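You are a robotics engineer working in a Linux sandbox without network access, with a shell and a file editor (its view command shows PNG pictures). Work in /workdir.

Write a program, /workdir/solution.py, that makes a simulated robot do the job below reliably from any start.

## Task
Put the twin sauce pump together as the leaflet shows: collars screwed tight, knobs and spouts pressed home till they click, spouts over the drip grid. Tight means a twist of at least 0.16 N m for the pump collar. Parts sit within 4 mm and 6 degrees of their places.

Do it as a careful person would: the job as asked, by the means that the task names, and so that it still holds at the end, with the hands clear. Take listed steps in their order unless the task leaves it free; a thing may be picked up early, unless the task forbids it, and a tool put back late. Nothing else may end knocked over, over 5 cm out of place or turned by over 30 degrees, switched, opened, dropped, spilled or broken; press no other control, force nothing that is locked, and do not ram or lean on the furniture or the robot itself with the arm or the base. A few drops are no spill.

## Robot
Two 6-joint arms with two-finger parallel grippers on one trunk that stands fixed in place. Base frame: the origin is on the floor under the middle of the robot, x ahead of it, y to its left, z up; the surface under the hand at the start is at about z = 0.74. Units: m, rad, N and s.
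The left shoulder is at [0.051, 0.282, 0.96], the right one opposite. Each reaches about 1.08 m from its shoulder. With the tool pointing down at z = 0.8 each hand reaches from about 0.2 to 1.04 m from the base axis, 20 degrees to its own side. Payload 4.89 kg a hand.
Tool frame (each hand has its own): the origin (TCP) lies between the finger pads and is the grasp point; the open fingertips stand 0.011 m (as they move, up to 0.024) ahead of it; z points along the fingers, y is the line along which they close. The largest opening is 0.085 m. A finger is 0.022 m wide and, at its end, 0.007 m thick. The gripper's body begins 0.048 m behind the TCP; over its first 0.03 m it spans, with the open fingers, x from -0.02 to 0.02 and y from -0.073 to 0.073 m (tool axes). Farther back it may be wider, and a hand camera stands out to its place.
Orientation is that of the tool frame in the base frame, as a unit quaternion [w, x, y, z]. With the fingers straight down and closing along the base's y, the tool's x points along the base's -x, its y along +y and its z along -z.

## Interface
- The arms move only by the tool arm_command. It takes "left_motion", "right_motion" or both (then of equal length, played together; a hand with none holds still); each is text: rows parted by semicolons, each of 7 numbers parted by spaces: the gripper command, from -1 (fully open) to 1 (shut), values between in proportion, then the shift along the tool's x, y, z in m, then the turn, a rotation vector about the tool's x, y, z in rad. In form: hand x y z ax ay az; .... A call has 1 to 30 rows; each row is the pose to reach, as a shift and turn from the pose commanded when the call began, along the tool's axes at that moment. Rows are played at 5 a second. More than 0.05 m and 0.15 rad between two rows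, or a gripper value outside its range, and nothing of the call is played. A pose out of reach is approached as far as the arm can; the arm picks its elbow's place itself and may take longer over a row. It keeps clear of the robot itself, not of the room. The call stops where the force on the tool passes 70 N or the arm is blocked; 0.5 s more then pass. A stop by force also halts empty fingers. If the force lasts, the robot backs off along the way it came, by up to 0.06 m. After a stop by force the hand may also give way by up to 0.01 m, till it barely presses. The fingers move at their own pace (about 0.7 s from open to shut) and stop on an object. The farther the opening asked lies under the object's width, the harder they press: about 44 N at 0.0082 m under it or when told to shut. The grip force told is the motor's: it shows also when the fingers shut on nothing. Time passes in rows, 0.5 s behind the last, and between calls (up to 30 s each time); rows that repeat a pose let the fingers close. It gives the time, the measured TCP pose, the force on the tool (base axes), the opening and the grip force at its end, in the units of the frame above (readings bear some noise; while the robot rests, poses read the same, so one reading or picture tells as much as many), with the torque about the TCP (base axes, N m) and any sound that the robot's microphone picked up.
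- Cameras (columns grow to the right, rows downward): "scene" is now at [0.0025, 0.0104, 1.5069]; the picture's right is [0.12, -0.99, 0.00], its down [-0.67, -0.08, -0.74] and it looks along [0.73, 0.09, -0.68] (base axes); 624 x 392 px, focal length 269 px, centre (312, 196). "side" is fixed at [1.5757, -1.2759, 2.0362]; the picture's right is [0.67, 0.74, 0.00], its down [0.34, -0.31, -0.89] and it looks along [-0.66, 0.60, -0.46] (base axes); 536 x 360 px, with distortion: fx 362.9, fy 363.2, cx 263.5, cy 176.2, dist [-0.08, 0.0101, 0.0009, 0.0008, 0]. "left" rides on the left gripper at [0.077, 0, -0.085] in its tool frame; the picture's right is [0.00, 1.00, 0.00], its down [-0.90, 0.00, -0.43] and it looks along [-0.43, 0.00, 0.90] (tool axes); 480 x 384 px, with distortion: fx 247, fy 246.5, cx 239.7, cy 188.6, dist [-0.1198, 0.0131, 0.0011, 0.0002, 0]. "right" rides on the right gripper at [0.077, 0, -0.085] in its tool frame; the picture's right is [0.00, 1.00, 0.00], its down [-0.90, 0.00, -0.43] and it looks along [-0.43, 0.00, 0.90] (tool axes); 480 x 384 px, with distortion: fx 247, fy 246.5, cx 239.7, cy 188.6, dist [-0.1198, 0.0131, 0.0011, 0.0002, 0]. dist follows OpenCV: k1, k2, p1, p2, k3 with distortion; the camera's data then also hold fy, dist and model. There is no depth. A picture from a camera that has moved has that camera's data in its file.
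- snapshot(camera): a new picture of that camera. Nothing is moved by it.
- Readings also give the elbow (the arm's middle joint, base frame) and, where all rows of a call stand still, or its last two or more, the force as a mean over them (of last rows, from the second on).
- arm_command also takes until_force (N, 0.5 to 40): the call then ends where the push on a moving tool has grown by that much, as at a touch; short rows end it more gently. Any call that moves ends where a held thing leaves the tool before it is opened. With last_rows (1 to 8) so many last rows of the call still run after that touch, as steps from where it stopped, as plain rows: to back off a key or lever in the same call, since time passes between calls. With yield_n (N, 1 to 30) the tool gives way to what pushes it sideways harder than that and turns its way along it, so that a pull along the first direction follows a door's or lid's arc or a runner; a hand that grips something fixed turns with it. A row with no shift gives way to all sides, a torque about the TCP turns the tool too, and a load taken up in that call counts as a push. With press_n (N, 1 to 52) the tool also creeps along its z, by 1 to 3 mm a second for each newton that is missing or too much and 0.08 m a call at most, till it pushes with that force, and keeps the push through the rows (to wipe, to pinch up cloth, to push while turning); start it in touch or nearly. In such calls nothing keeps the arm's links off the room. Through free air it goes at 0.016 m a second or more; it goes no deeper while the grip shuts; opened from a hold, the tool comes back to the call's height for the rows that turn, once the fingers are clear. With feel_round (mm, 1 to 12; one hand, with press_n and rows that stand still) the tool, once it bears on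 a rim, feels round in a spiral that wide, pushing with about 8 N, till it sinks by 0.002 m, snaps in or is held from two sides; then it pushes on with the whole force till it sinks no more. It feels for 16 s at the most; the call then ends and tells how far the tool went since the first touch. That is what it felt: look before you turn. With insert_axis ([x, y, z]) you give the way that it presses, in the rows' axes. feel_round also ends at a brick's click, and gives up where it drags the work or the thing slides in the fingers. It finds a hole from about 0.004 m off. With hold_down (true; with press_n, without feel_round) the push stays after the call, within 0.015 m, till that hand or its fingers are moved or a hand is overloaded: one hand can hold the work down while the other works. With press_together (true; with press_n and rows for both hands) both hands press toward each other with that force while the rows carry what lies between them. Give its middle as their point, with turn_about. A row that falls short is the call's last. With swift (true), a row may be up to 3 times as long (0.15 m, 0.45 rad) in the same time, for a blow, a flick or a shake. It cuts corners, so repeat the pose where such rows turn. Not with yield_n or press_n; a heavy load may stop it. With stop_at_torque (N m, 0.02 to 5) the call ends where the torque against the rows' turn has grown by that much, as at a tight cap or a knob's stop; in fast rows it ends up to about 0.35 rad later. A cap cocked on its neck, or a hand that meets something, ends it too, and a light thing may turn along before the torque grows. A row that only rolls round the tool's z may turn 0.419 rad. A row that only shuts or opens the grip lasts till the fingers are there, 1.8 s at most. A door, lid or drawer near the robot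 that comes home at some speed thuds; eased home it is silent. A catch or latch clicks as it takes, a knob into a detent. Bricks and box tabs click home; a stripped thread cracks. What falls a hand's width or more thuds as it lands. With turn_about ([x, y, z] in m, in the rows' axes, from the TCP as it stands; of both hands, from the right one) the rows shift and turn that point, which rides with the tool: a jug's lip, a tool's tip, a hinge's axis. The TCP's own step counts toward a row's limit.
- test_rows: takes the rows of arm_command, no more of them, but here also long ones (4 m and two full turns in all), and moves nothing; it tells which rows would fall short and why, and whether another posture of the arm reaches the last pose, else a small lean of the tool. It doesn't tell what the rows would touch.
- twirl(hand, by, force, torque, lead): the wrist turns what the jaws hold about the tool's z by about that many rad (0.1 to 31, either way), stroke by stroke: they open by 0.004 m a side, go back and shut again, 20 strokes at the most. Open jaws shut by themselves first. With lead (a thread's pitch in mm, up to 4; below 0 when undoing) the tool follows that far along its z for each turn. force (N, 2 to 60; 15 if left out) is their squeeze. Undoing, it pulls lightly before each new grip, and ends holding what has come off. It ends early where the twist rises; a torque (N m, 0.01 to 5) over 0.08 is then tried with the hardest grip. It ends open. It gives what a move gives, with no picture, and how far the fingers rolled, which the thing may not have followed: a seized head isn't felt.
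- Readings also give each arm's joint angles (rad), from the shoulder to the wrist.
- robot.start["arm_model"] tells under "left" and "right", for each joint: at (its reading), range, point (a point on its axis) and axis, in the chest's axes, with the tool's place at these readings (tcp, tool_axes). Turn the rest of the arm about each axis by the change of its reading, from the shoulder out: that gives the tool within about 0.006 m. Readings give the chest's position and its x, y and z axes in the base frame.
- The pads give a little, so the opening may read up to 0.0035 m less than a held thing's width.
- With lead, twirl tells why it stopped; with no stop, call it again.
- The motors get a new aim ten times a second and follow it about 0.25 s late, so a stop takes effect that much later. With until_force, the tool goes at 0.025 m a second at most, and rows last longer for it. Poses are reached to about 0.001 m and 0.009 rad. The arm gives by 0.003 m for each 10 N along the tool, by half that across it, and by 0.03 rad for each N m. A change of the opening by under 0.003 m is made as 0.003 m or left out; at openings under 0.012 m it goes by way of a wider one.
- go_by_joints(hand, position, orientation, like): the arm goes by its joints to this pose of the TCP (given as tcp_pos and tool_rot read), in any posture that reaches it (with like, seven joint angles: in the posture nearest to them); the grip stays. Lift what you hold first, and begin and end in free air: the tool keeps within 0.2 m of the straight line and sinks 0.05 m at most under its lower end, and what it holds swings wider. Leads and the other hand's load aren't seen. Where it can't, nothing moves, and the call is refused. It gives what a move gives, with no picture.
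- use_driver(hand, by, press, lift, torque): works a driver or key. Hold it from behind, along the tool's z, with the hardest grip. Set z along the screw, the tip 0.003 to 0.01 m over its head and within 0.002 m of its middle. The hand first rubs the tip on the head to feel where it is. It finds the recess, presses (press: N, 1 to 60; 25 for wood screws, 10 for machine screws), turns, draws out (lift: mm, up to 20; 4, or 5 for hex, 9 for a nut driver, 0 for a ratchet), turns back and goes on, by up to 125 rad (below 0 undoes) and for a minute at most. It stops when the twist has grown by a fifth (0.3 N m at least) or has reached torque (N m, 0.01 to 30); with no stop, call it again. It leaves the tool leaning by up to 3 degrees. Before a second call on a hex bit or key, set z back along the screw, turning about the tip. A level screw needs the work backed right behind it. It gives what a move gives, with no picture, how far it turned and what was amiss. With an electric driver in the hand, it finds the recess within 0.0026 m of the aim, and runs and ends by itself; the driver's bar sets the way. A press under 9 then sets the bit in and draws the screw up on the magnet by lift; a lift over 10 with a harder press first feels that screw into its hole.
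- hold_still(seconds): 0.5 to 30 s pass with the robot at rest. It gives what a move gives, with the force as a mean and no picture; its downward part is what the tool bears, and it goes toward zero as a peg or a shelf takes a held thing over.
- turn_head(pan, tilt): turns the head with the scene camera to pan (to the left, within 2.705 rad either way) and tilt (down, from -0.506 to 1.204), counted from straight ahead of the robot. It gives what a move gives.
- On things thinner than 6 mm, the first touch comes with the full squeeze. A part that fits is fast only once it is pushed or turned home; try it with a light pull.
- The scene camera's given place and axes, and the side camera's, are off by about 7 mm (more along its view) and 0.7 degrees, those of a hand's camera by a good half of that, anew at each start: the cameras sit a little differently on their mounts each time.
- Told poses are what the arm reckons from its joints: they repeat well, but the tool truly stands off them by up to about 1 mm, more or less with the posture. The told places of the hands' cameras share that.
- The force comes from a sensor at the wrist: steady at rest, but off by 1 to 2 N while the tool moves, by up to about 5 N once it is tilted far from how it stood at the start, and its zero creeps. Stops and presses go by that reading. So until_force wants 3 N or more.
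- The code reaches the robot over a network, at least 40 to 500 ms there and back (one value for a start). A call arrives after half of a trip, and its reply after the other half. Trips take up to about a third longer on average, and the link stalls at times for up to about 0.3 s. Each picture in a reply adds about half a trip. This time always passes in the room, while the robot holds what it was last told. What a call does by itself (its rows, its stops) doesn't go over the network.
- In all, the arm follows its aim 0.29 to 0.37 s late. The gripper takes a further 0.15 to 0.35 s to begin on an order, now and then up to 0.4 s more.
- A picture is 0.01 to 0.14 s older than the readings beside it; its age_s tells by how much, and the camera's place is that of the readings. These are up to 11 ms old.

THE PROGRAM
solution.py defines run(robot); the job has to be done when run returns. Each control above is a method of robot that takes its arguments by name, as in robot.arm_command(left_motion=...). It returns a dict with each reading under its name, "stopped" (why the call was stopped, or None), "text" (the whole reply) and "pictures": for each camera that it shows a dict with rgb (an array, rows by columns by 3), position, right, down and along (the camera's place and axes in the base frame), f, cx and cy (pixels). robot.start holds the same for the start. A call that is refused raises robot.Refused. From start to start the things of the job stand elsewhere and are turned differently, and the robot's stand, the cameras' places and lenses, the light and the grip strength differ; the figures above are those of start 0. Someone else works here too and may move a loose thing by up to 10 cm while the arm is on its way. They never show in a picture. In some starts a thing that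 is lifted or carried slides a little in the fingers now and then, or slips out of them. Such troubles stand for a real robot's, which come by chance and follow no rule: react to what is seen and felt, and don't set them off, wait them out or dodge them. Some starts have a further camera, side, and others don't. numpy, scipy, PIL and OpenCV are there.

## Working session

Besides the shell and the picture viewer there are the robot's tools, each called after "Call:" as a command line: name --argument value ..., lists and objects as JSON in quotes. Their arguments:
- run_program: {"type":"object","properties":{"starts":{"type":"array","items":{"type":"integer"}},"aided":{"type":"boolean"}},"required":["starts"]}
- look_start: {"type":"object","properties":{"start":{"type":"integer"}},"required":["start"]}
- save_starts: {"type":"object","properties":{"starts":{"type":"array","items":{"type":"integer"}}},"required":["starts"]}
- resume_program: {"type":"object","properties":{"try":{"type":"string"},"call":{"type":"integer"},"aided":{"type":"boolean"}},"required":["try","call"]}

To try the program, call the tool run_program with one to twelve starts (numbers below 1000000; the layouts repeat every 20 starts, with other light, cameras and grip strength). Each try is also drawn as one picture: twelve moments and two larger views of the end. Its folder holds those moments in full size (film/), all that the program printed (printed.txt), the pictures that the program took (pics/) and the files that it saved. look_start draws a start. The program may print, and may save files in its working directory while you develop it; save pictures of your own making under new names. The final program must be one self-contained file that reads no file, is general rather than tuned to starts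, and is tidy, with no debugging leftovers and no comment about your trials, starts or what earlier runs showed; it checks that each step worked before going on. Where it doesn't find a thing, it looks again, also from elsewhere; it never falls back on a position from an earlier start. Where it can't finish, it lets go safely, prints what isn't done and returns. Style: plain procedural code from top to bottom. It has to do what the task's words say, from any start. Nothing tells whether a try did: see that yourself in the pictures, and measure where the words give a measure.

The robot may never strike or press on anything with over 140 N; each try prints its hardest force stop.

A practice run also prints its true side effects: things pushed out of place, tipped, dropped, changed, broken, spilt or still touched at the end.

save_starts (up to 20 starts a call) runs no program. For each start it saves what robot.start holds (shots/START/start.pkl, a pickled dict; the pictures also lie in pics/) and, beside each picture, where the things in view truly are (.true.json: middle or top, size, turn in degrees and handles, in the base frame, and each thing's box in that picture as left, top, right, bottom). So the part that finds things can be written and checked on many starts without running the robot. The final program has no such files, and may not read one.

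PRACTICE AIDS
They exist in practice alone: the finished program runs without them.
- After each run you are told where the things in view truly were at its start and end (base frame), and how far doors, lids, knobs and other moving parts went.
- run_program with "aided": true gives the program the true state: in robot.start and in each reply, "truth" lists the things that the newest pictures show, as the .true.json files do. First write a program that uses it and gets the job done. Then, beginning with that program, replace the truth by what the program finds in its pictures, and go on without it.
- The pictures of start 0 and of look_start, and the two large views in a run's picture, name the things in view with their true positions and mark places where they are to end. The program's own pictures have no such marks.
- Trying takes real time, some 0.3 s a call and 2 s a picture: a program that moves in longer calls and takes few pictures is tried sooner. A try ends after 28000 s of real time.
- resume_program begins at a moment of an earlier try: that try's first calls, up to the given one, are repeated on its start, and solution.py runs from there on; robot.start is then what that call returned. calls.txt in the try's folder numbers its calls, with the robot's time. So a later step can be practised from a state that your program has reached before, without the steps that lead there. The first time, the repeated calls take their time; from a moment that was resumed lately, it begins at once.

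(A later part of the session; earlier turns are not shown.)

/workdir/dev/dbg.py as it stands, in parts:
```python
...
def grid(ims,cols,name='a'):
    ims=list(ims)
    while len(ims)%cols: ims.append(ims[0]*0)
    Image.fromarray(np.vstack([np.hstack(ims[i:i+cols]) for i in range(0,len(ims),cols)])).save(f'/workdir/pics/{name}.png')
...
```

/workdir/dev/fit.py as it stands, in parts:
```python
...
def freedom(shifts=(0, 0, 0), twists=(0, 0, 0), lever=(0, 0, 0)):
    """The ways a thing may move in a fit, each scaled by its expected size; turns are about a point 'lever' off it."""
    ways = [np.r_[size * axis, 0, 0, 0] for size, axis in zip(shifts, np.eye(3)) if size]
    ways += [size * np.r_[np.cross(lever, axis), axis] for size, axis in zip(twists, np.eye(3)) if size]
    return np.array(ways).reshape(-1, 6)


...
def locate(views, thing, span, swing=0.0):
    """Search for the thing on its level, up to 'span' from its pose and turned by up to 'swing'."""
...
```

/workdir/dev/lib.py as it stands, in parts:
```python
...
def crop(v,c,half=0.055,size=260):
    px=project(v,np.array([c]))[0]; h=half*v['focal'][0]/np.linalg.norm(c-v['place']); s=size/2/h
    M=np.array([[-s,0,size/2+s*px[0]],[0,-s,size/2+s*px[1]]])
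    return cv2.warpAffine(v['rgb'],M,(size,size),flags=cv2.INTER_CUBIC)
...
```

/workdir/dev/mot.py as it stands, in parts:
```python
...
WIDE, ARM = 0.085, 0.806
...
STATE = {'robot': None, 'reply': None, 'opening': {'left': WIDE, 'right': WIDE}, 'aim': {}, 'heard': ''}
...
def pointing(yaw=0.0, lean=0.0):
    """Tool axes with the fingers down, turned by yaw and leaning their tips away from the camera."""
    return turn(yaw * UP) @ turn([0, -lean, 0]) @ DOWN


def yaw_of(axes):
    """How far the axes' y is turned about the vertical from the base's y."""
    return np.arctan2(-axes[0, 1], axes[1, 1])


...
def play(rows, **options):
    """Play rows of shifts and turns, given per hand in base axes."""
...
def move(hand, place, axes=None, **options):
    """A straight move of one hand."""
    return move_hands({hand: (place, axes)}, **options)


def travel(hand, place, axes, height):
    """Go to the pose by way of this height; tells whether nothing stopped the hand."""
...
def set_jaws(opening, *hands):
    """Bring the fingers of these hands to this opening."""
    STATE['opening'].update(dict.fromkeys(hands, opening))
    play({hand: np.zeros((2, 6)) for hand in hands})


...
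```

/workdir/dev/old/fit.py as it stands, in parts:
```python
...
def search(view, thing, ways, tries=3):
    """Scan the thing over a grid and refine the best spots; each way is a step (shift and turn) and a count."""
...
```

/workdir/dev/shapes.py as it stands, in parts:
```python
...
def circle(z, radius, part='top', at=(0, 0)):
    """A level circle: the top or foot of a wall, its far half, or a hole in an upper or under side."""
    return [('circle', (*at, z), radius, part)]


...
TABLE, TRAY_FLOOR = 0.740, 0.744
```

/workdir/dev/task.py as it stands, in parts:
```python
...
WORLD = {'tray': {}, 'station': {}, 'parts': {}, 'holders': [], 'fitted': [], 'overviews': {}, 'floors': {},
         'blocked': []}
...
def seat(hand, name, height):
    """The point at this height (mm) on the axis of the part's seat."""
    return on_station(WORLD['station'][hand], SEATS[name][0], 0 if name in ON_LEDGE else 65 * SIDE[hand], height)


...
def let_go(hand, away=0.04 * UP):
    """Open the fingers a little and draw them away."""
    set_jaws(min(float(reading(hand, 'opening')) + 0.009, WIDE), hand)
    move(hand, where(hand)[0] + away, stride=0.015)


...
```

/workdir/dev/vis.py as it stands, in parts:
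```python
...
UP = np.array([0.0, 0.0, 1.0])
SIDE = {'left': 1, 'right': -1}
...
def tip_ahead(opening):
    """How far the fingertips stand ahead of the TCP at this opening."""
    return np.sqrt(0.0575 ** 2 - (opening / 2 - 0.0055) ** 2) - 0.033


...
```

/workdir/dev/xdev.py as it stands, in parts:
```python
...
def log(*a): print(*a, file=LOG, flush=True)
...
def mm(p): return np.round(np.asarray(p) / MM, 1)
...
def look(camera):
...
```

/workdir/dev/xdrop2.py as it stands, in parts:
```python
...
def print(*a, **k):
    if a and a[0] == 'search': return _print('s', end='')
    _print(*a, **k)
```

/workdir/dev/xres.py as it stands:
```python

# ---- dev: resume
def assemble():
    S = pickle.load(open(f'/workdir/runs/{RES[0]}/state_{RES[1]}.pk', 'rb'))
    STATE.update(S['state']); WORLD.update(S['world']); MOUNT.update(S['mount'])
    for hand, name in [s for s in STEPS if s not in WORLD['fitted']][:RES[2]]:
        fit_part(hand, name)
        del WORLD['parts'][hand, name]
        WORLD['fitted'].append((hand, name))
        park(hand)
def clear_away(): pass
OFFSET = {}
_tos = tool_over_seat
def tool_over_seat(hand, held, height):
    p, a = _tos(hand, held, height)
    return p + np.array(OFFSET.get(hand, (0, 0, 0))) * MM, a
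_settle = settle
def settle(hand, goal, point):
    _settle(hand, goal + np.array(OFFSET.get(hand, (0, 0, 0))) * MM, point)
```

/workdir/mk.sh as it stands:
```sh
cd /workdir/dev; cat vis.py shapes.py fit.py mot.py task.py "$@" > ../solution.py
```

View /workdir/pics/a.png

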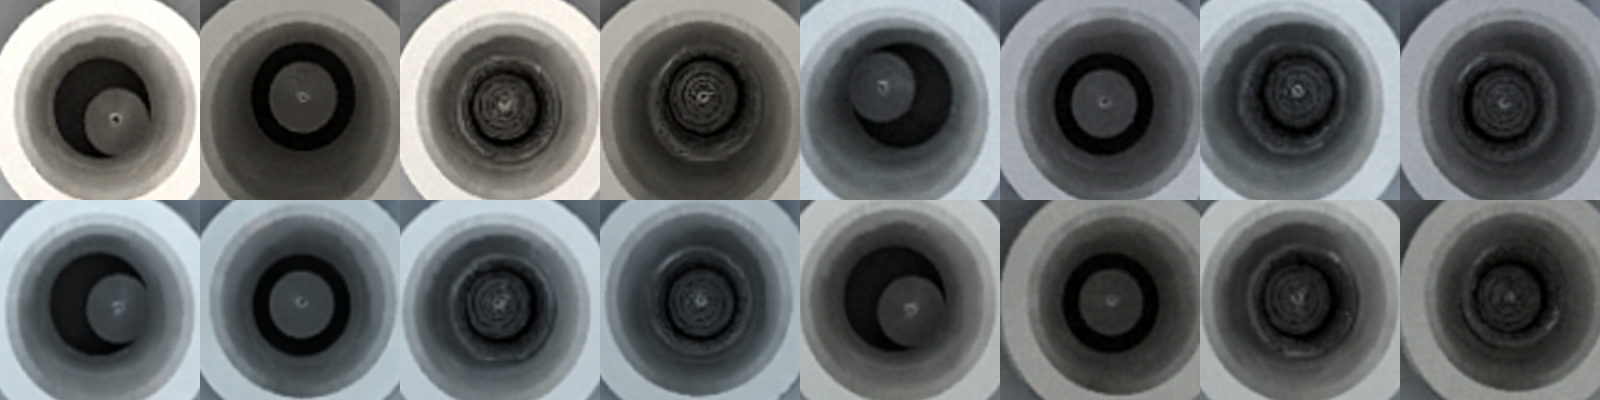

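```bash
cd /workdir/dev; cat > g51.py <<'E'
import re,glob,numpy as np
for d in sorted(glob.glob('/workdir/runs/040_*')+glob.glob('/workdir/runs/038_*')):
    L=open(d+'/log.txt').read().split('\n'); out=[]
    for i,l in enumerate(L):
        if l.startswith('  SEATED') and l.split()[2]=='ball':
            p=[np.array(re.search(r'\[([^\]]*)\]',x).group(1).split(),float) for x in L[i-2:i]]
            foot=[x for x in L[i-8:i] if 'foot' in x][-1].strip()
            out.append(f"{l.split()[1]} {np.round((p[1]-p[0])[:2],1)} {foot}")
    print(d[-3:],*out)
E
python3 g51.py
```

```text
118 left [0. 0.] foot [ 50.3  64.9 148.6] right [-0.2 -0.2] foot [ 50.1 -64.4 149. ]
119 left [-0.2 -0.3] foot [ 49.6  65.2 148.9] right [0.1 0. ] foot [ 50.2 -64.8 149.1]
120 left [-0.3 -0.1] foot [ 49.8  64.6 149. ] right [0. 0.] foot [ 49.9 -65.1 149.4]
121 left [-0.3 -0.1] foot [ 50.2  65.1 149.3] right [0.1 0.1] foot [ 50.3 -65.1 149.3]
122 left [0.  0.1] foot [ 50.2  64.9 148.8] right [-0.4  0.2] foot [ 50.2 -64.7 149.1]
123 left [-0.1 -0.1] foot [ 49.7  65.2 149.4] right [0. 0.] foot [ 50.  -65.1 149.2]
124 left [ 4.6 -3.7] foot [ 49.3  65.6 148.9] right [-0.3  5.5] foot [ 49.7 -65.1 149. ]
125 left [-0.1  0. ] foot [ 50.3  65.1 148.9] right [0.1 0. ] foot [ 50.1 -65.  149.2]
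126 left [-5.5 -2.4] foot [ 50.   65.  148.7] right [-0.1  0.1] foot [ 50.2 -65.1 149.1]
127 left [-0.1  0. ] foot [ 50.   64.5 148.9] right [0. 0.] foot [ 50.  -64.8 149.6]
128 left [-0.1 -0.1] foot [ 49.6  64.4 148.6] right [0.1 0.1] foot [ 50.1 -65.2 149.6]
129 left [0.  0.2] foot [ 50.1  64.7 149. ] right [0.1 0.1] foot [ 50.8 -65.2 148.8]
130 left [-0.1  0. ] foot [ 50.1  64.8 148.6] right [0.3 0.3] foot [ 50.2 -65.2 149. ]
131 left [0. 0.] foot [ 49.7  65.3 149.5] right [0.2 0.4] foot [ 50.1 -65.6 148.3]
132 left [0. 0.] foot [ 50.   64.6 148.7] right [0. 0.] foot [ 50.1 -64.8 148.9]
133 left [-0.1  0. ] foot [ 50.2  64.9 148.8] right [0. 0.] foot [ 50.2 -65.3 149.1]
134 left [ 5.7 -1.4] foot [ 50.5  64.3 149. ] right [0. 0.] foot [ 49.8 -65.2 149.2]
135 left [-0.1  0.1] foot [ 50.4  65.  148.5] right [0.1 0. ] foot [ 50.  -65.1 149.3]
136 left [ 0.  -0.1] foot [ 49.8  65.5 148.5] right [0.  0.1] foot [ 50.3 -65.  149.8]
137 left [-0.1  0. ] foot [ 50.5  65.3 149.2] right [-4.8  0.7] foot [ 50.6 -64.7 149.2]
138 left [-0.1 -0.1] foot [ 50.2  65.3 148.7] right [ 5.4 -1.9] foot [ 50.  -65.1 149.7]
139 left [ 3.9 -4.6] foot [ 49.5  64.9 149.2] right [0.  0.2] foot [ 50.2 -64.7 149.1]
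140 left [-0.2 -0.2] foot [ 49.9  64.8 149.1] right [0. 0.] foot [ 50.  -64.7 148.3]
141 left [ 1.9 -5.6] foot [ 49.2  64.8 149.2] right [0. 0.] foot [ 49.6 -64.1 149.1]
```

```bash
cd /workdir/dev; cat > g52.py <<'E'
exec(open('lib.py').read())
ims=[]
for s in ('124','126','134','137','138','139'):
    d=glob.glob(f'/workdir/runs/0[34][80]_start{s}')[0]; last=None
    for l in open(d+'/log.txt'):
        if 'look v' in l: last=int(l.split()[1][1:])
        if l.startswith('  SEATED') and l.split()[2] in('cylinder','ball','spring') and l.split()[1]==('right' if s in('137','138') else 'left'):
            v=lv(last,d); WORLD.update(v['D']['world']); im=crop(v,seat(l.split()[1],'ball',72),0.022,260).astype(float)
            lo,hi=np.percentile(im[60:200,60:200],[0.5,99.5]); ims.append(np.clip((im-lo)/(hi-lo)*255,0,255).astype(np.uint8))
grid(ims,6)
E
python3 g52.py; cd ..; for s in 118 119 120 121 122 123 124 125 126 127 128 129; do awk -v s=$s '/^STEP/{st=$2" "$3} /thud/{printf "%s %s; ", s, st}' runs/038_start$s/log.txt; done;  for s in 130 131 132 133 134 135 136 137 138 139 140 141; do awk -v s=$s '/^STEP/{st=$2" "$3} /thud/{printf "%s %s; ", s, st}' runs/040_start$s/log.txt; done
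```

```text
118 left ball; 118 right ball; 119 right ball; 121 left ball; 121 right ball; 122 left ball; 124 right ball; 125 left ball; 125 right ball; 127 left ball; 128 right ball; 129 left ball; 129 right ball; 132 left ball; 134 right ball; 136 right ball; 138 right ball; 139 left ball; 139 right ball; 140 right ball; 141 right ball; 
```

View /workdir/pics/a.png

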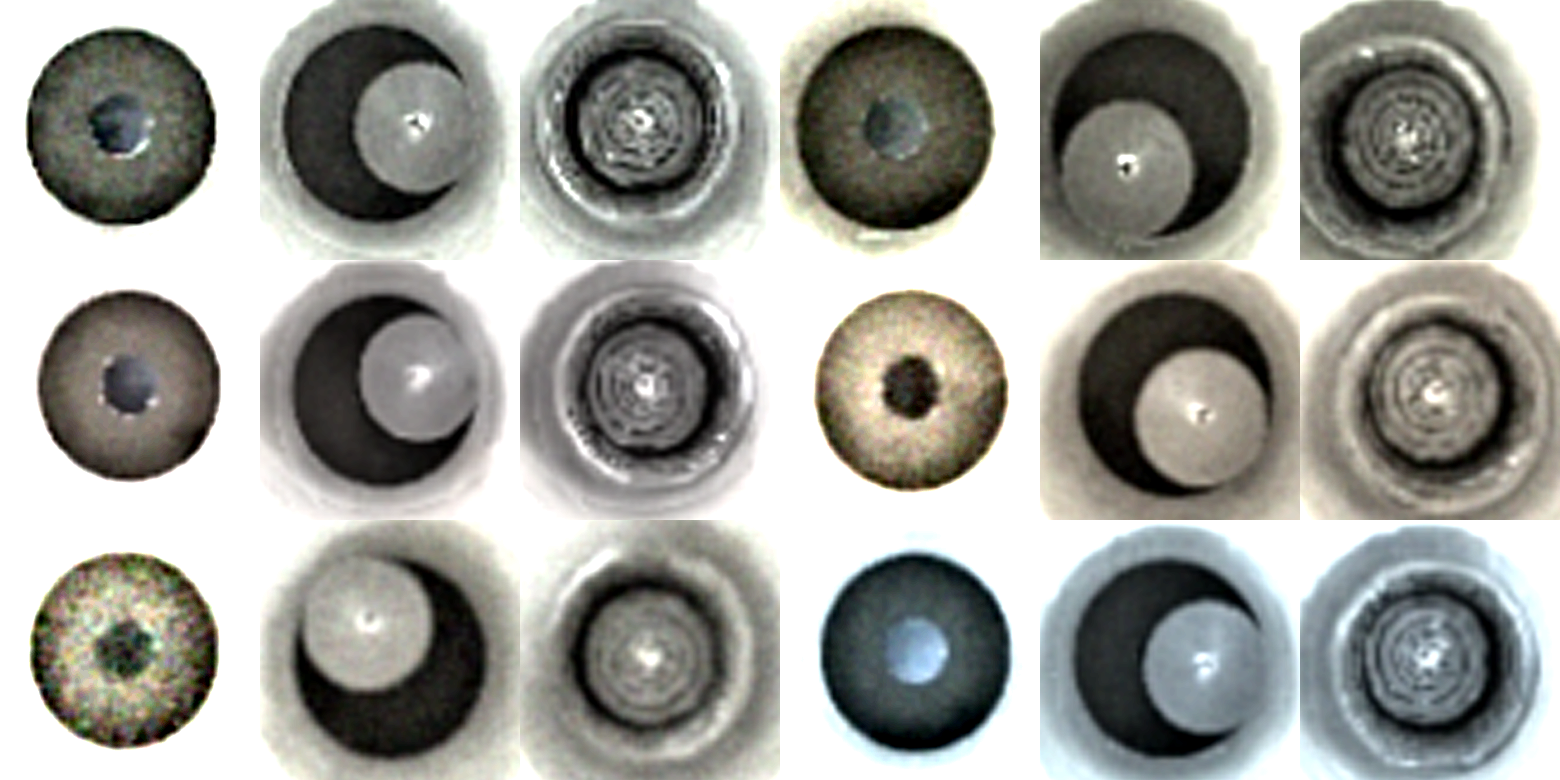

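```bash
cd /workdir; grep "STEP left ball" runs/040_start141/log.txt runs/040_start139/log.txt; cat > dev/xcfg.py <<'E'
RES = ('040_start141', 'left_ball', 2)
OFFSET.update(left=(-4, 3, 0), right=(1, 5, 0))
def ball_off(hand):
    STATE['opening'][hand] = WIDE
    axes = pointing(yaw_of(WORLD['station'][hand]['axes']) + SIDE[hand])
    travel(hand, seat(hand, 'ball', 185) - 0.077 * axes[:, 0], axes, TABLE + 0.185)
    view = look(hand)
    bottom = dict(paint=[], place=seat(hand, 'ball', 68), axes=np.eye(3), free=freedom((0.002, 0.002, 0)))
    floor = locate([view], dict(bottom, shape=circle(0, 15.3)), 0.005)
    ball = locate([view], dict(bottom, shape=circle(9, 9.4)), 0.008)
    off = ball['place'] - floor['place']
    print(hand, 'ball', mm(off)[:2], round(ball['score'], 2), 'floor', mm(floor['place'])[:2])
    return off
def jiggle(hand, off, amp):
    STATE['opening'][hand] = 0.06
    place = seat(hand, 'cylinder', 147.5) + tip_ahead(0.044) * UP
    travel(hand, place + 0.02 * UP, pointing(), TABLE + 0.2)
    move(hand, place, stride=0.005, until_force=5)
    set_jaws(0.04, hand)
    way = off / np.linalg.norm(off) * amp
    r = play({hand: [np.r_[k * way, 0, 0, 0] for k in (0.5, 1, -1, -1, 0, 0)]})
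    print('  jiggle', amp, r[hand + '_opening'], r[hand + '_force'], r['stopped'])
    let_go(hand)
def seated(hand, name):
    off = ball_off(hand)
    for amp in (0.0015, 0.0025, 0.004):
        if np.linalg.norm(off) < 0.003: break
        jiggle(hand, off, amp)
        off = ball_off(hand)
    return True
E
sh mk.sh xdev.py xres.py xcfg.py
```

```text
runs/040_start141/log.txt:STEP left ball call 182 t 391.8
runs/040_start139/log.txt:STEP left ball call 206 t 430.8
```

```bash
cd /workdir; cat mk.sh; wc -l dev/{vis,shapes,fit,mot,task}.py; cat dev/xcfg.py; cat dev/xres.py
```

```text
cd /workdir/dev; cat vis.py shapes.py fit.py mot.py task.py "$@" > ../solution.py
  205 dev/vis.py
  127 dev/shapes.py
  196 dev/fit.py
  150 dev/mot.py
  950 dev/task.py
 1628 total
RES = ('040_start141', 'left_ball', 2)
OFFSET.update(left=(-4, 3, 0), right=(1, 5, 0))
def ball_off(hand):
    STATE['opening'][hand] = WIDE
    axes = pointing(yaw_of(WORLD['station'][hand]['axes']) + SIDE[hand])
    travel(hand, seat(hand, 'ball', 185) - 0.077 * axes[:, 0], axes, TABLE + 0.185)
    view = look(hand)
    bottom = dict(paint=[], place=seat(hand, 'ball', 68), axes=np.eye(3), free=freedom((0.002, 0.002, 0)))
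    floor = locate([view], dict(bottom, shape=circle(0, 15.3)), 0.005)
    ball = locate([view], dict(bottom, shape=circle(9, 9.4)), 0.008)
    off = ball['place'] - floor['place']
    print(hand, 'ball', mm(off)[:2], round(ball['score'], 2), 'floor', mm(floor['place'])[:2])
    return off
def jiggle(hand, off, amp):
    STATE['opening'][hand] = 0.06
    place = seat(hand, 'cylinder', 147.5) + tip_ahead(0.044) * UP
    travel(hand, place + 0.02 * UP, pointing(), TABLE + 0.2)
    move(hand, place, stride=0.005, until_force=5)
    set_jaws(0.04, hand)
    way = off / np.linalg.norm(off) * amp
    r = play({hand: [np.r_[k * way, 0, 0, 0] for k in (0.5, 1, -1, -1, 0, 0)]})
    print('  jiggle', amp, r[hand + '_opening'], r[hand + '_force'], r['stopped'])
    let_go(hand)
def seated(hand, name):
    off = ball_off(hand)
    for amp in (0.0015, 0.0025, 0.004):
        if np.linalg.norm(off) < 0.003: break
        jiggle(hand, off, amp)
        off = ball_off(hand)
    return True

# ---- dev: resume
def assemble():
    S = pickle.load(open(f'/workdir/runs/{RES[0]}/state_{RES[1]}.pk', 'rb'))
    STATE.update(S['state']); WORLD.update(S['world']); MOUNT.update(S['mount'])
    for hand, name in [s for s in STEPS if s not in WORLD['fitted']][:RES[2]]:
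        fit_part(hand, name)
        del WORLD['parts'][hand, name]
        WORLD['fitted'].append((hand, name))
        park(hand)
def clear_away(): pass
OFFSET = {}
_tos = tool_over_seat
def tool_over_seat(hand, held, height):
    p, a = _tos(hand, held, height)
    return p + np.array(OFFSET.get(hand, (0, 0, 0))) * MM, a
_settle = settle
def settle(hand, goal, point):
    _settle(hand, goal + np.array(OFFSET.get(hand, (0, 0, 0))) * MM, point)
```

```bash
cd /workdir; sed -n 1,420p dev/task.py
```

```text
# ---------------------------------------------------------------- The job

PER_SAUCE = ('cylinder', 'ball', 'spring', 'plunger', 'collar', 'ring', 'knob', 'sign', 'spout')
STEPS = [('left', 'pan'), ('right', 'grid')] + [(hand, name) for name in PER_SAUCE for hand in SIDE]
ROUND = ('cylinder', 'ball', 'spring', 'plunger', 'collar', 'ring', 'knob')
DROPPED_IN = ('cylinder', 'ball', 'spring')
ON_LEDGE = ('pan', 'grid')
MADE_FAST = ('collar', 'knob', 'spout')
# Where the fingertips take each part and how wide it is there, in mm.
GRIPS = {
    'pan': ((0, 98.5, 9), 3), 'grid': ((0, 0, 17), 12), 'cylinder': ((0, 0, 73), 44.4), 'ball': ((0, 0, 5.5), 19),
    'spring': ((0, 0, 26), 28), 'plunger': ((0, 0, 72), 12), 'collar': ((0, 0, 4), 56), 'ring': ((0, 0, 3), 24),
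    'knob': ((0, 0, 7), 38), 'sign': ((0, 0, 23), 50), 'spout': ((-6, 0, 57), 12),
}
# How far back on the station each part goes, and its foot's height as it enters, as it is set in and in the end, in mm.
SEATS = {
    'pan': (LEDGE - 3, 21, 21, 14), 'grid': (LEDGE + 0.3, 34, 17, 17), 'cylinder': (NECK, 147, 76, 64),
    'ball': (NECK, 152, 149, 68), 'spring': (NECK, 152, 129, 67.5), 'plunger': (NECK, 152, 112.5, 112.5),
    'collar': (NECK, 207.5, 146.5, 140), 'ring': (NECK, 207.5, 156, 156), 'knob': (NECK, 207.5, 199.7, 198.3),
    'sign': (SLOT, 147, 135, 135), 'spout': (SOCKET, 150.5, 136.9, 135),
}
# The parts that may catch on a rim just short of their seat, and how much too high (mm) they still count as set in.
LEEWAY = {'collar': 2, 'knob': 4}
# The yaws, pitches and rolls (degrees) in which a fallen part may lie.
ANY_YAW = range(0, 360, 15)
ATTITUDES = {
    **dict.fromkeys(('pan', 'grid'), (range(-90, 90, 5), (-20, 0, 20), range(-18, 19, 6))),
    **dict.fromkeys(('cylinder', 'plunger', 'collar', 'knob'), (ANY_YAW, range(0, 181, 15), [0])),
    **dict.fromkeys(('spring', 'ring'), (ANY_YAW, range(0, 91, 15), [0])),
    'ball': ([0], [0], [0]),
    'sign': (ANY_YAW, (0, 70, 90, 110), range(-75, 76, 25)),
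    'spout': (ANY_YAW, (-20, 0, 20), (-110, -90, -70, 0, 70, 90, 110)),
}
# For a part that lies on its side: how far from its foot it is taken, and each turn about its axis with the width.
ALL_ROUND = np.arange(24) * np.pi / 12
WAISTS = {name: (height, [(spin, width) for spin in ALL_ROUND]) for name, height, width in (
    ('cylinder', 52, 37), ('spring', 22, 28), ('plunger', 34, 12),
    ('collar', 16, 56), ('ring', 15, 24), ('knob', 17, 38))}
WAISTS['sign'] = 24, [(0, 50), (np.pi, 50), (np.pi / 2, 4), (-np.pi / 2, 4)]
WAISTS['spout'] = 45, [(np.pi / 2, 12), (-np.pi / 2, 12)]
# A height that clears everything on the table, and the most that a hand may lean over the station.
CLEAR, LEVEL = 0.99, 1.4
# What has been seen and done so far. Each hand keeps its own fit of the station, as its camera has errors of its own.
WORLD = {'tray': {}, 'station': {}, 'parts': {}, 'holders': [], 'fitted': [], 'overviews': {}, 'floors': {},
         'blocked': []}


class Stuck(Exception):
    """A step that could not be done."""


def swing_of(name, swing):
    """The turn about the vertical that is worth searching for this part: none if it is round."""
    return 0.0 if name in ROUND else swing


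def new_part(hand, name, place, axes=np.eye(3)):
    """The part as a thing that stands upright."""
    colour, patches = PAINTS[name]
    return dict(name=name, shape=SHAPES[name], paint=[(SAUCE[hand] if colour == 'sauce' else colour, patches)],
                place=place, axes=axes, free=freedom((0.01, 0.01, 0.0003), (0, 0, swing_of(name, 0.1))))


def fallen_part(hand, name):
    """The part as a thing that may show any of its sides."""
    part = new_part(hand, name, np.zeros(3))
    part['shape'] = part['shape'] + FALLEN_EDGES.get(name, [])
    part['paint'] = part['paint'] + FALLEN_PAINTS.get(name, [])
    return part


def stands(part):
    """Whether the part is upright, or nearly."""
    return part['axes'][2, 2] > 0.82


def park(hand):
    """Open the hand and bring it to its own side, clear of the work."""
    STATE['opening'][hand] = WIDE
    travel(hand, WORLD['tray'][hand]['place'] + [-0.22, 0.17 * SIDE[hand], 0.28], pointing(), CLEAR)


# ---------------------------------------------------------------- Finding the trays and the parts on them

def find_trays():
    """Find the two blue trays with the head camera, turning the head if they don't show."""
    x, y = np.meshgrid(np.arange(0.3, 1.3, 0.005), np.arange(-0.9, 0.9, 0.005), indexing='ij')
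    points = np.dstack([x, y, np.full_like(x, TRAY_FLOOR)])
    for pan, tilt in ((0, 0.75), (0.3, 0.6), (-0.3, 0.9)):
        call('turn_head', pan=pan, tilt=tilt)
        view = look('scene')
        blue = sample(colour_map(view, 'blue'), project(view, points)) * in_sight(view, points)
        score = 3 * cv2.blur(blue, (55, 63)) - 2.25 * cv2.blur(blue, (67, 75))
        for hand, side in SIDE.items():
            own = score * (side * y > 0)
            if own.max() > 0.35:
                WORLD['tray'][hand] = dict(shape=TRAY, paint=[], place=points.reshape(-1, 3)[own.argmax()],
                                           axes=np.eye(3), free=freedom((0.01, 0.01, 0), (0, 0, 0.1)))
        if len(WORLD['tray']) == 2:
            return
    raise Stuck('the trays are not in sight')


def mount_from_marks(hand, views, marks):
    """A first guess at the camera's mount, such that the marks agree between the views; tells whether there is one."""
    sights = []
    for k, mark in enumerate(marks):
        middle = (hull_points(mark) - mark['place']).mean(0) * UP
        for view in views:
            seen = locate([view], mark, 0.02)
            if seen['score'] > 0.25 and seen['count'] > 30:
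                sights.append((k, view, middle, project(view, seen['place'] + middle)))
    if len(sights) < 12:
        return False

    def places(state):
        return [mark['place'] + [x, y, 0] for mark, (x, y) in zip(marks, state[6:].reshape(-1, 2) * MM)]

    def misses(state):
        feet = places(state)
        errors = [project(view, feet[k] + middle, state[:6] * MM) - pixel for k, view, middle, pixel in sights]
        return np.concatenate(errors + [0.03 * state])

    best = least_squares(misses, np.zeros(6 + 2 * len(marks)), loss='cauchy').x
    MOUNT[hand] = best[:6] * MM
    for mark, place in zip(marks, places(best)):
        mark['place'] = place
    return True


def calibrate(hand, views):
    """Work out how the hand's camera sits on its mount, from the round parts and its own fingers in several views."""
    marks = [locate(views[:1], new_part(hand, name, WORLD['tray'][hand]['place']), 0.15)
             for name in ('cylinder', 'plunger', 'collar', 'ring', 'knob')]
    marks = [mark for mark in marks if mark['score'] > 0.25]
    if not mount_from_marks(hand, views, marks):
        return False
    blend = dict(views[0], maps={}, **{key: np.mean([view[key] for view in views], 0) for key in ('rgb', 'image')})
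    tcp, axes = blend.pop('tool')
    fingers = dict(shape=finger_edges(1) + finger_edges(-1), paint=[], place=tcp, axes=axes, free=freedom([0.003] * 3))
    fingers = best_fit([blend], spots([blend], fingers, level_grid(0.014, 0.001), 4))
    off = fingers['place'] - tcp
    MOUNT[hand] = MOUNT[hand] - np.r_[blend['axes'] @ off, 0, 0, 0]
    for mark in marks:
        mark['place'] = mark['place'] - off * [1, 1, 0]
    fingers.update(place=tcp, free=freedom(), views=[blend] * len(views))
    refine(views, marks + [fingers], with_mount=True)
    return fingers['match'] > 0.4 and np.median([mark['match'] for mark in marks]) > 0.3


def survey(hand):
    """Look at the hand's tray from several sides and note where its parts stand."""
    for aside in (0, 0.02, -0.02):
        views = []
        for x, y, z, lean in ((-0.02, 0, 0.28, 0), (0.02, 0.07, 0.18, 0), (0.02, -0.07, 0.18, 0), (0.03, 0, 0.14, 0),
                              (-0.12, 0, 0.14, 0.35)):
            move(hand, WORLD['tray'][hand]['place'] + [x, y + aside, z], pointing(0, lean))
            views.append(look(hand))
        if calibrate(hand, views):
            break
    else:
        raise Stuck(f'the parts on the {hand} tray are not recognised')
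    tray = dict(WORLD['tray'][hand], paint=[('blue', rectangle(-150, 150, -126, 126, 0))])
    tray = WORLD['tray'][hand] = locate(views, tray, 0.03, 0.12)
    for name in ('grid', 'pan', 'cylinder', 'collar', 'knob', 'ring', 'sign', 'plunger', 'spout', 'spring', 'ball'):
        if (hand, name) in STEPS:
            part = locate(views, new_part(hand, name, tray['place'], tray['axes']), 0.15, swing_of(name, 0.12))
            WORLD['parts'][hand, name] = part
            views = [hide(view, [part]) for view in views]
            if name in HOLDERS:
                WORLD['holders'].append(dict(part, shape=HOLDERS[name]))
    park(hand)


def gap_between_trays():
    """The point on the table halfway between the trays."""
    return (WORLD['tray']['left']['place'] + WORLD['tray']['right']['place']) / 2 * [1, 1, 0] + TABLE * UP


def trespass(hand, place):
    """How far the place lies inside the room that is kept for the other arm."""
    return SIDE[hand] * (gap_between_trays()[1] - place[1]) - 0.25


# ---------------------------------------------------------------- The station

def on_station(station, u, v, z):
    """The point u to the back, v to the left and z up (mm) from the middle of the station's foot."""
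    return station['place'] + station['axes'] @ np.array([u, v, z]) * MM


def seat(hand, name, height):
    """The point at this height (mm) on the axis of the part's seat."""
    return on_station(WORLD['station'][hand], SEATS[name][0], 0 if name in ON_LEDGE else 65 * SIDE[hand], height)


def seated_part(hand, name):
    """The part as it is to sit in the end."""
    return new_part(hand, name, seat(hand, name, SEATS[name][3]), WORLD['station'][hand]['axes'])


def station_edges():
    """The station's edges that no fitted part covers."""
    frame = [] if ('left', 'pan') in WORLD['fitted'] else FRAME
    return BODY + frame + [edge for hand in SIDE for edge in BORES[hand] if (hand, 'cylinder') not in WORLD['fitted']]


def find_station(hand, near):
    """Search for the station about this place, then fit it from close by."""
    guess = dict(shape=station_edges(), paint=LABELS, place=near, axes=np.eye(3),
                 free=freedom((0.01, 0.01, 0.001), (0, 0, 0.1)))
    for aside in (0, 0.08, -0.08):
        travel(hand, near + [-0.22, aside, 0.27], pointing(0, 0.3), 1.0)
        station = locate([look(hand)], guess, 0.15, 0.3)
        if station['score'] > 0.2:
            travel(hand, on_station(station, -110, 40 * SIDE[hand], 260), pointing(0, 0.35), 1.0)
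            station = locate([look(hand)], station, 0.008, 0.02)
            if station['score'] > 0.2:
                return station
    raise Stuck('the station is not in sight')


def refit_station(hand, view):
    """The station as it shows in this view, close to where the hand has last seen it."""
    return locate([view], dict(WORLD['station'][hand], shape=station_edges(), paint=[]), 0.004, 0.02)


def working_place():
    """The place between the trays, as far off as may be, where both hands reach all over the station."""
    place = gap_between_trays()
    while any(stretch(hand, place + [SLOT * MM, 0.065 * SIDE[hand], 0.215], pointing()) > 0.8 for hand in SIDE):
        place[0] -= 0.002
    return place


def socket_grip(hand):
    """The pose in which the hand takes the spout socket on its side, leaning as far as its reach demands."""
    socket = seat(hand, 'spout', 134.5)
    yaw = yaw_of(WORLD['station'][hand]['axes']) - 0.6 * SIDE[hand]
    for lean in np.arange(0.5, 1.11, 0.05):
        axes = pointing(yaw, lean)
        if stretch(hand, socket + 0.06 * UP, axes) < ARM:
            tips = socket + (0.002 + 0.011 * np.sin(lean)) * UP + turn(yaw * UP) @ [0.005, 0, 0]
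            return tips - tip_ahead(0.02) * axes[:, 2], axes
    raise Stuck('the station is out of reach')


def draw_station(goal):
    """Take the station by its two spout sockets and slide it to the goal, square to the robot."""
    grips = {hand: socket_grip(hand) for hand in SIDE}
    STATE['opening'].update(left=0.042, right=0.042)
    move_hands({hand: (place + 0.03 * (UP - axes[:, 2]), axes) for hand, (place, axes) in grips.items()})
    move_hands({hand: (place + 0.025 * UP, axes) for hand, (place, axes) in grips.items()})
    if not move_hands(grips, stride=0.005, until_force=6)['stopped']:
        set_jaws(0.006, *SIDE)
        if all(abs(reading(hand, 'opening') - 0.02) < 0.004 for hand in SIDE):
            square = WORLD['station']['right']['axes'].T
            middle = (WORLD['station']['left']['place'] + WORLD['station']['right']['place']) / 2
            aim = goal + [-0.004, 0, 0.0015 + middle[2] - TABLE]
            ends = {hand: (aim + square @ (place - middle), square @ axes) for hand, (place, axes) in grips.items()}
            move_hands(ends, stride=0.012)
        set_jaws(0.042, *SIDE)
    move_hands({hand: (where(hand)[0] + 0.04 * UP - 0.02 * where(hand)[1][:, 2], None) for hand in SIDE})
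    for hand in SIDE:
        park(hand)


def bring_station_near(near):
    """Draw the station to where the hands can work on it from above, and note where it stood."""
    goal = working_place()
    for _ in range(4):
        for hand in SIDE:
            station = WORLD['station'][hand] = find_station(hand, near)
            near = station['place']
            WORLD.setdefault('home', near)
            park(hand)
        if np.linalg.norm(station['place'] - goal) < 0.015 and abs(yaw_of(station['axes'])) < 0.06:
            return
        draw_station(goal)
        near = goal
    raise Stuck('the station could not be drawn into reach')


def fingertips_at(hand, u, v, z):
    """The pose in which the open fingertips stand side by side before the station, their front corners at u."""
    station = WORLD['station'][hand]
    axes = pointing(yaw_of(station['axes']), 0.3)
    return on_station(station, u - 10.5, v, z) - tip_ahead(WIDE) * axes[:, 2], axes


def push_station_back(hand):
    """Push the station back to where it stood, with both fingertips on the front edge of its plate."""
    for _ in range(3):
        way = (WORLD['home'] - WORLD['station'][hand]['place']) * [1, 1, 0]
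        if np.linalg.norm(way) < 0.03:
            return
        place, axes = fingertips_at(hand, -105 - 14, 0, 7)
        travel(hand, place + 0.04 * UP, axes, CLEAR)
        if not move(hand, place, stride=0.005, until_force=5)['stopped']:
            move(hand, place + [0.014, 0, 0], stride=0.004)
            move(hand, place + [0.014, 0, 0] + way, stride=0.008)
        shift(hand, np.array([-0.04, 0, 0.02]))
        WORLD['station'][hand] = find_station(hand, WORLD['home'])
        park(hand)
    raise Stuck('the station is not back in its place')


# ---------------------------------------------------------------- What stands in the way

def other_parts(hand, name):
    """The parts that are yet to be fitted, but for this one."""
    return [part for step, part in WORLD['parts'].items() if step != (hand, name)]


def obstacles(hand, name):
    """Points on everything that stands on the table, but for this part."""
    station = WORLD['station'][hand]
    block = np.mgrid[-25:106:10, -130:131:10, 14:135:20].reshape(3, -1).T
    plate = np.mgrid[-105:-24:10, -130:131:10, 13:14].reshape(3, -1).T
    things = other_parts(hand, name) + [seated_part(*step) for step in WORLD['fitted']] + WORLD['holders']
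    things += [*WORLD['tray'].values(), dict(station, shape=station_edges())]
    solid = station['place'] + np.r_[block, plate] * MM @ station['axes'].T
    return np.concatenate([hull_points(thing) for thing in things] + [solid])


def clearance(place, axes, opening, points):
    """The least gap between the gripper in this pose and the points."""
    x, y, z = ((points - place) @ axes).T
    back = tip_ahead(opening) - z
    half_width = np.minimum(opening / 2 + 0.008 + 0.45 * np.maximum(back, 0), 0.075)
    fingers = np.max([abs(x) - np.where(back < 0.036, 0.011, 0.02), abs(y) - half_width, -back], 0)
    body = np.max([x - 0.11, -x - 0.053, abs(y) - 0.06, 0.08 - back], 0)
    return min(fingers.min(), body.min())


def clear_of(points, place, axes):
    """The place, raised till the open gripper is clear of the points."""
    while clearance(place, axes, WIDE, points) < 0.01:
        place = place + 0.01 * UP
    return place


def ground(hand, points):
    """The height of what lies under each point: the table, a tray, the station's plate or its top."""
    station, height = WORLD['station'][hand], TABLE
    levels = [(tray, -160, 160, 135, 4) for tray in WORLD['tray'].values()]
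    levels += [(station, -105, 105, 130, 13), (station, -25, 105, 130, 134.5)]
    for thing, front, back, half_width, top in levels:
        u, v, _ = np.moveaxis((points - thing['place']) @ thing['axes'] / MM, -1, 0)
        height = np.where((u > front) & (u < back) & (abs(v) < half_width), TABLE + top * MM, height)
    return height


def on_ground(hand, point):
    """The point, brought down to what lies under it."""
    return np.r_[point[:2], ground(hand, point)]


def behind_station(hand, view, points):
    """Which points the station hides in this view."""
    rays = (points + share * (view['place'] - points) for share in np.arange(0.03, 0.6, 0.03))
    return np.any([ray[..., 2] < ground(hand, ray) for ray in rays], 0)


# ---------------------------------------------------------------- Searching for a part that has moved or fallen

def overview(hand):
    """A picture of the hand's tray and the station, always from the same pose."""
    STATE['opening'][hand] = WIDE
    place = gap_between_trays() + [-0.075, 0.17 * SIDE[hand], 0.42]
    travel(hand, place + [0, 0.02 * SIDE[hand], 0], pointing(0, 0.15), CLEAR)
    move(hand, place, rest=2)
    return look(hand)


def change_at(before, now, points):
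    """How surely two overviews differ at each of the points."""
    old, new = (np.log(view['image'] + 15) for view in (before, now))
    new = sample(new - np.median(new - old, axis=(0, 1)), project(now, points))
    low, high = (sample(spread(old, np.ones((3, 3))), project(before, points)) for spread in (cv2.erode, cv2.dilate))
    return np.clip(np.maximum(new - high, low - new).max(-1) / 0.15 - 0.5, 0, 1)


def changed_spots(hand, name, before, now, highest):
    """The spots, up to this height, where something shows now that was not there before; the likeliest first."""
    x, y = np.meshgrid(np.arange(-0.22, 0.3, 0.002), np.arange(-0.24, 0.52, 0.002), indexing='ij')
    points = gap_between_trays() + np.dstack([x, SIDE[hand] * y, 0 * x])
    points[..., 2] = ground(hand, points) + 0.01
    part = fallen_part(hand, name)
    blue, colour = (sample(colour_map(now, paint), project(now, points)) for paint in ('blue', part['paint'][0][0]))
    visible = in_sight(now, points) & ~behind_station(hand, now, points) & (points[..., 2] < highest)
    weight = change_at(before, now, points) * (1 - blue) * (0.3 + colour) * visible
    size, found = bounds(part)[1].max(), []
    for _ in range(3):
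        spot = points.reshape(-1, 3)[cv2.GaussianBlur(weight, (0, 0), size / 0.006).argmax()]
        near = np.linalg.norm((points - spot)[..., :2], axis=2) < 0.7 * size + 0.005
        if weight[near].sum() < 6:
            break
        found.append(on_ground(hand, np.average(points[near], 0, weight[near])))
        weight[near] = 0
    return found


def novelty(hand, part, now):
    """How surely the part is something new in the overview, and not a likeness of what stood there before."""
    points = hull_points(part)
    points = points[in_sight(now, points) & ~behind_station(hand, now, points + 0.01 * UP)]
    if len(points) < 6:
        return 0.7
    first, latest = WORLD['overviews'][hand]
    earlier = [latest] if ground(hand, middle_of(part)) > TRAY_FLOOR + 0.005 else [latest, first]
    return min(max(change_at(before, now, points).mean() for before in earlier) / 0.4, 1)


def look_round(hand, name, spot):
    """Pictures of a spot from several sides, with the things blanked out that could be taken for the part."""
    known = other_parts(hand, name) + [seated_part(*step) for step in WORLD['fitted'] if step[1] == name]
    if name == 'ball':
```

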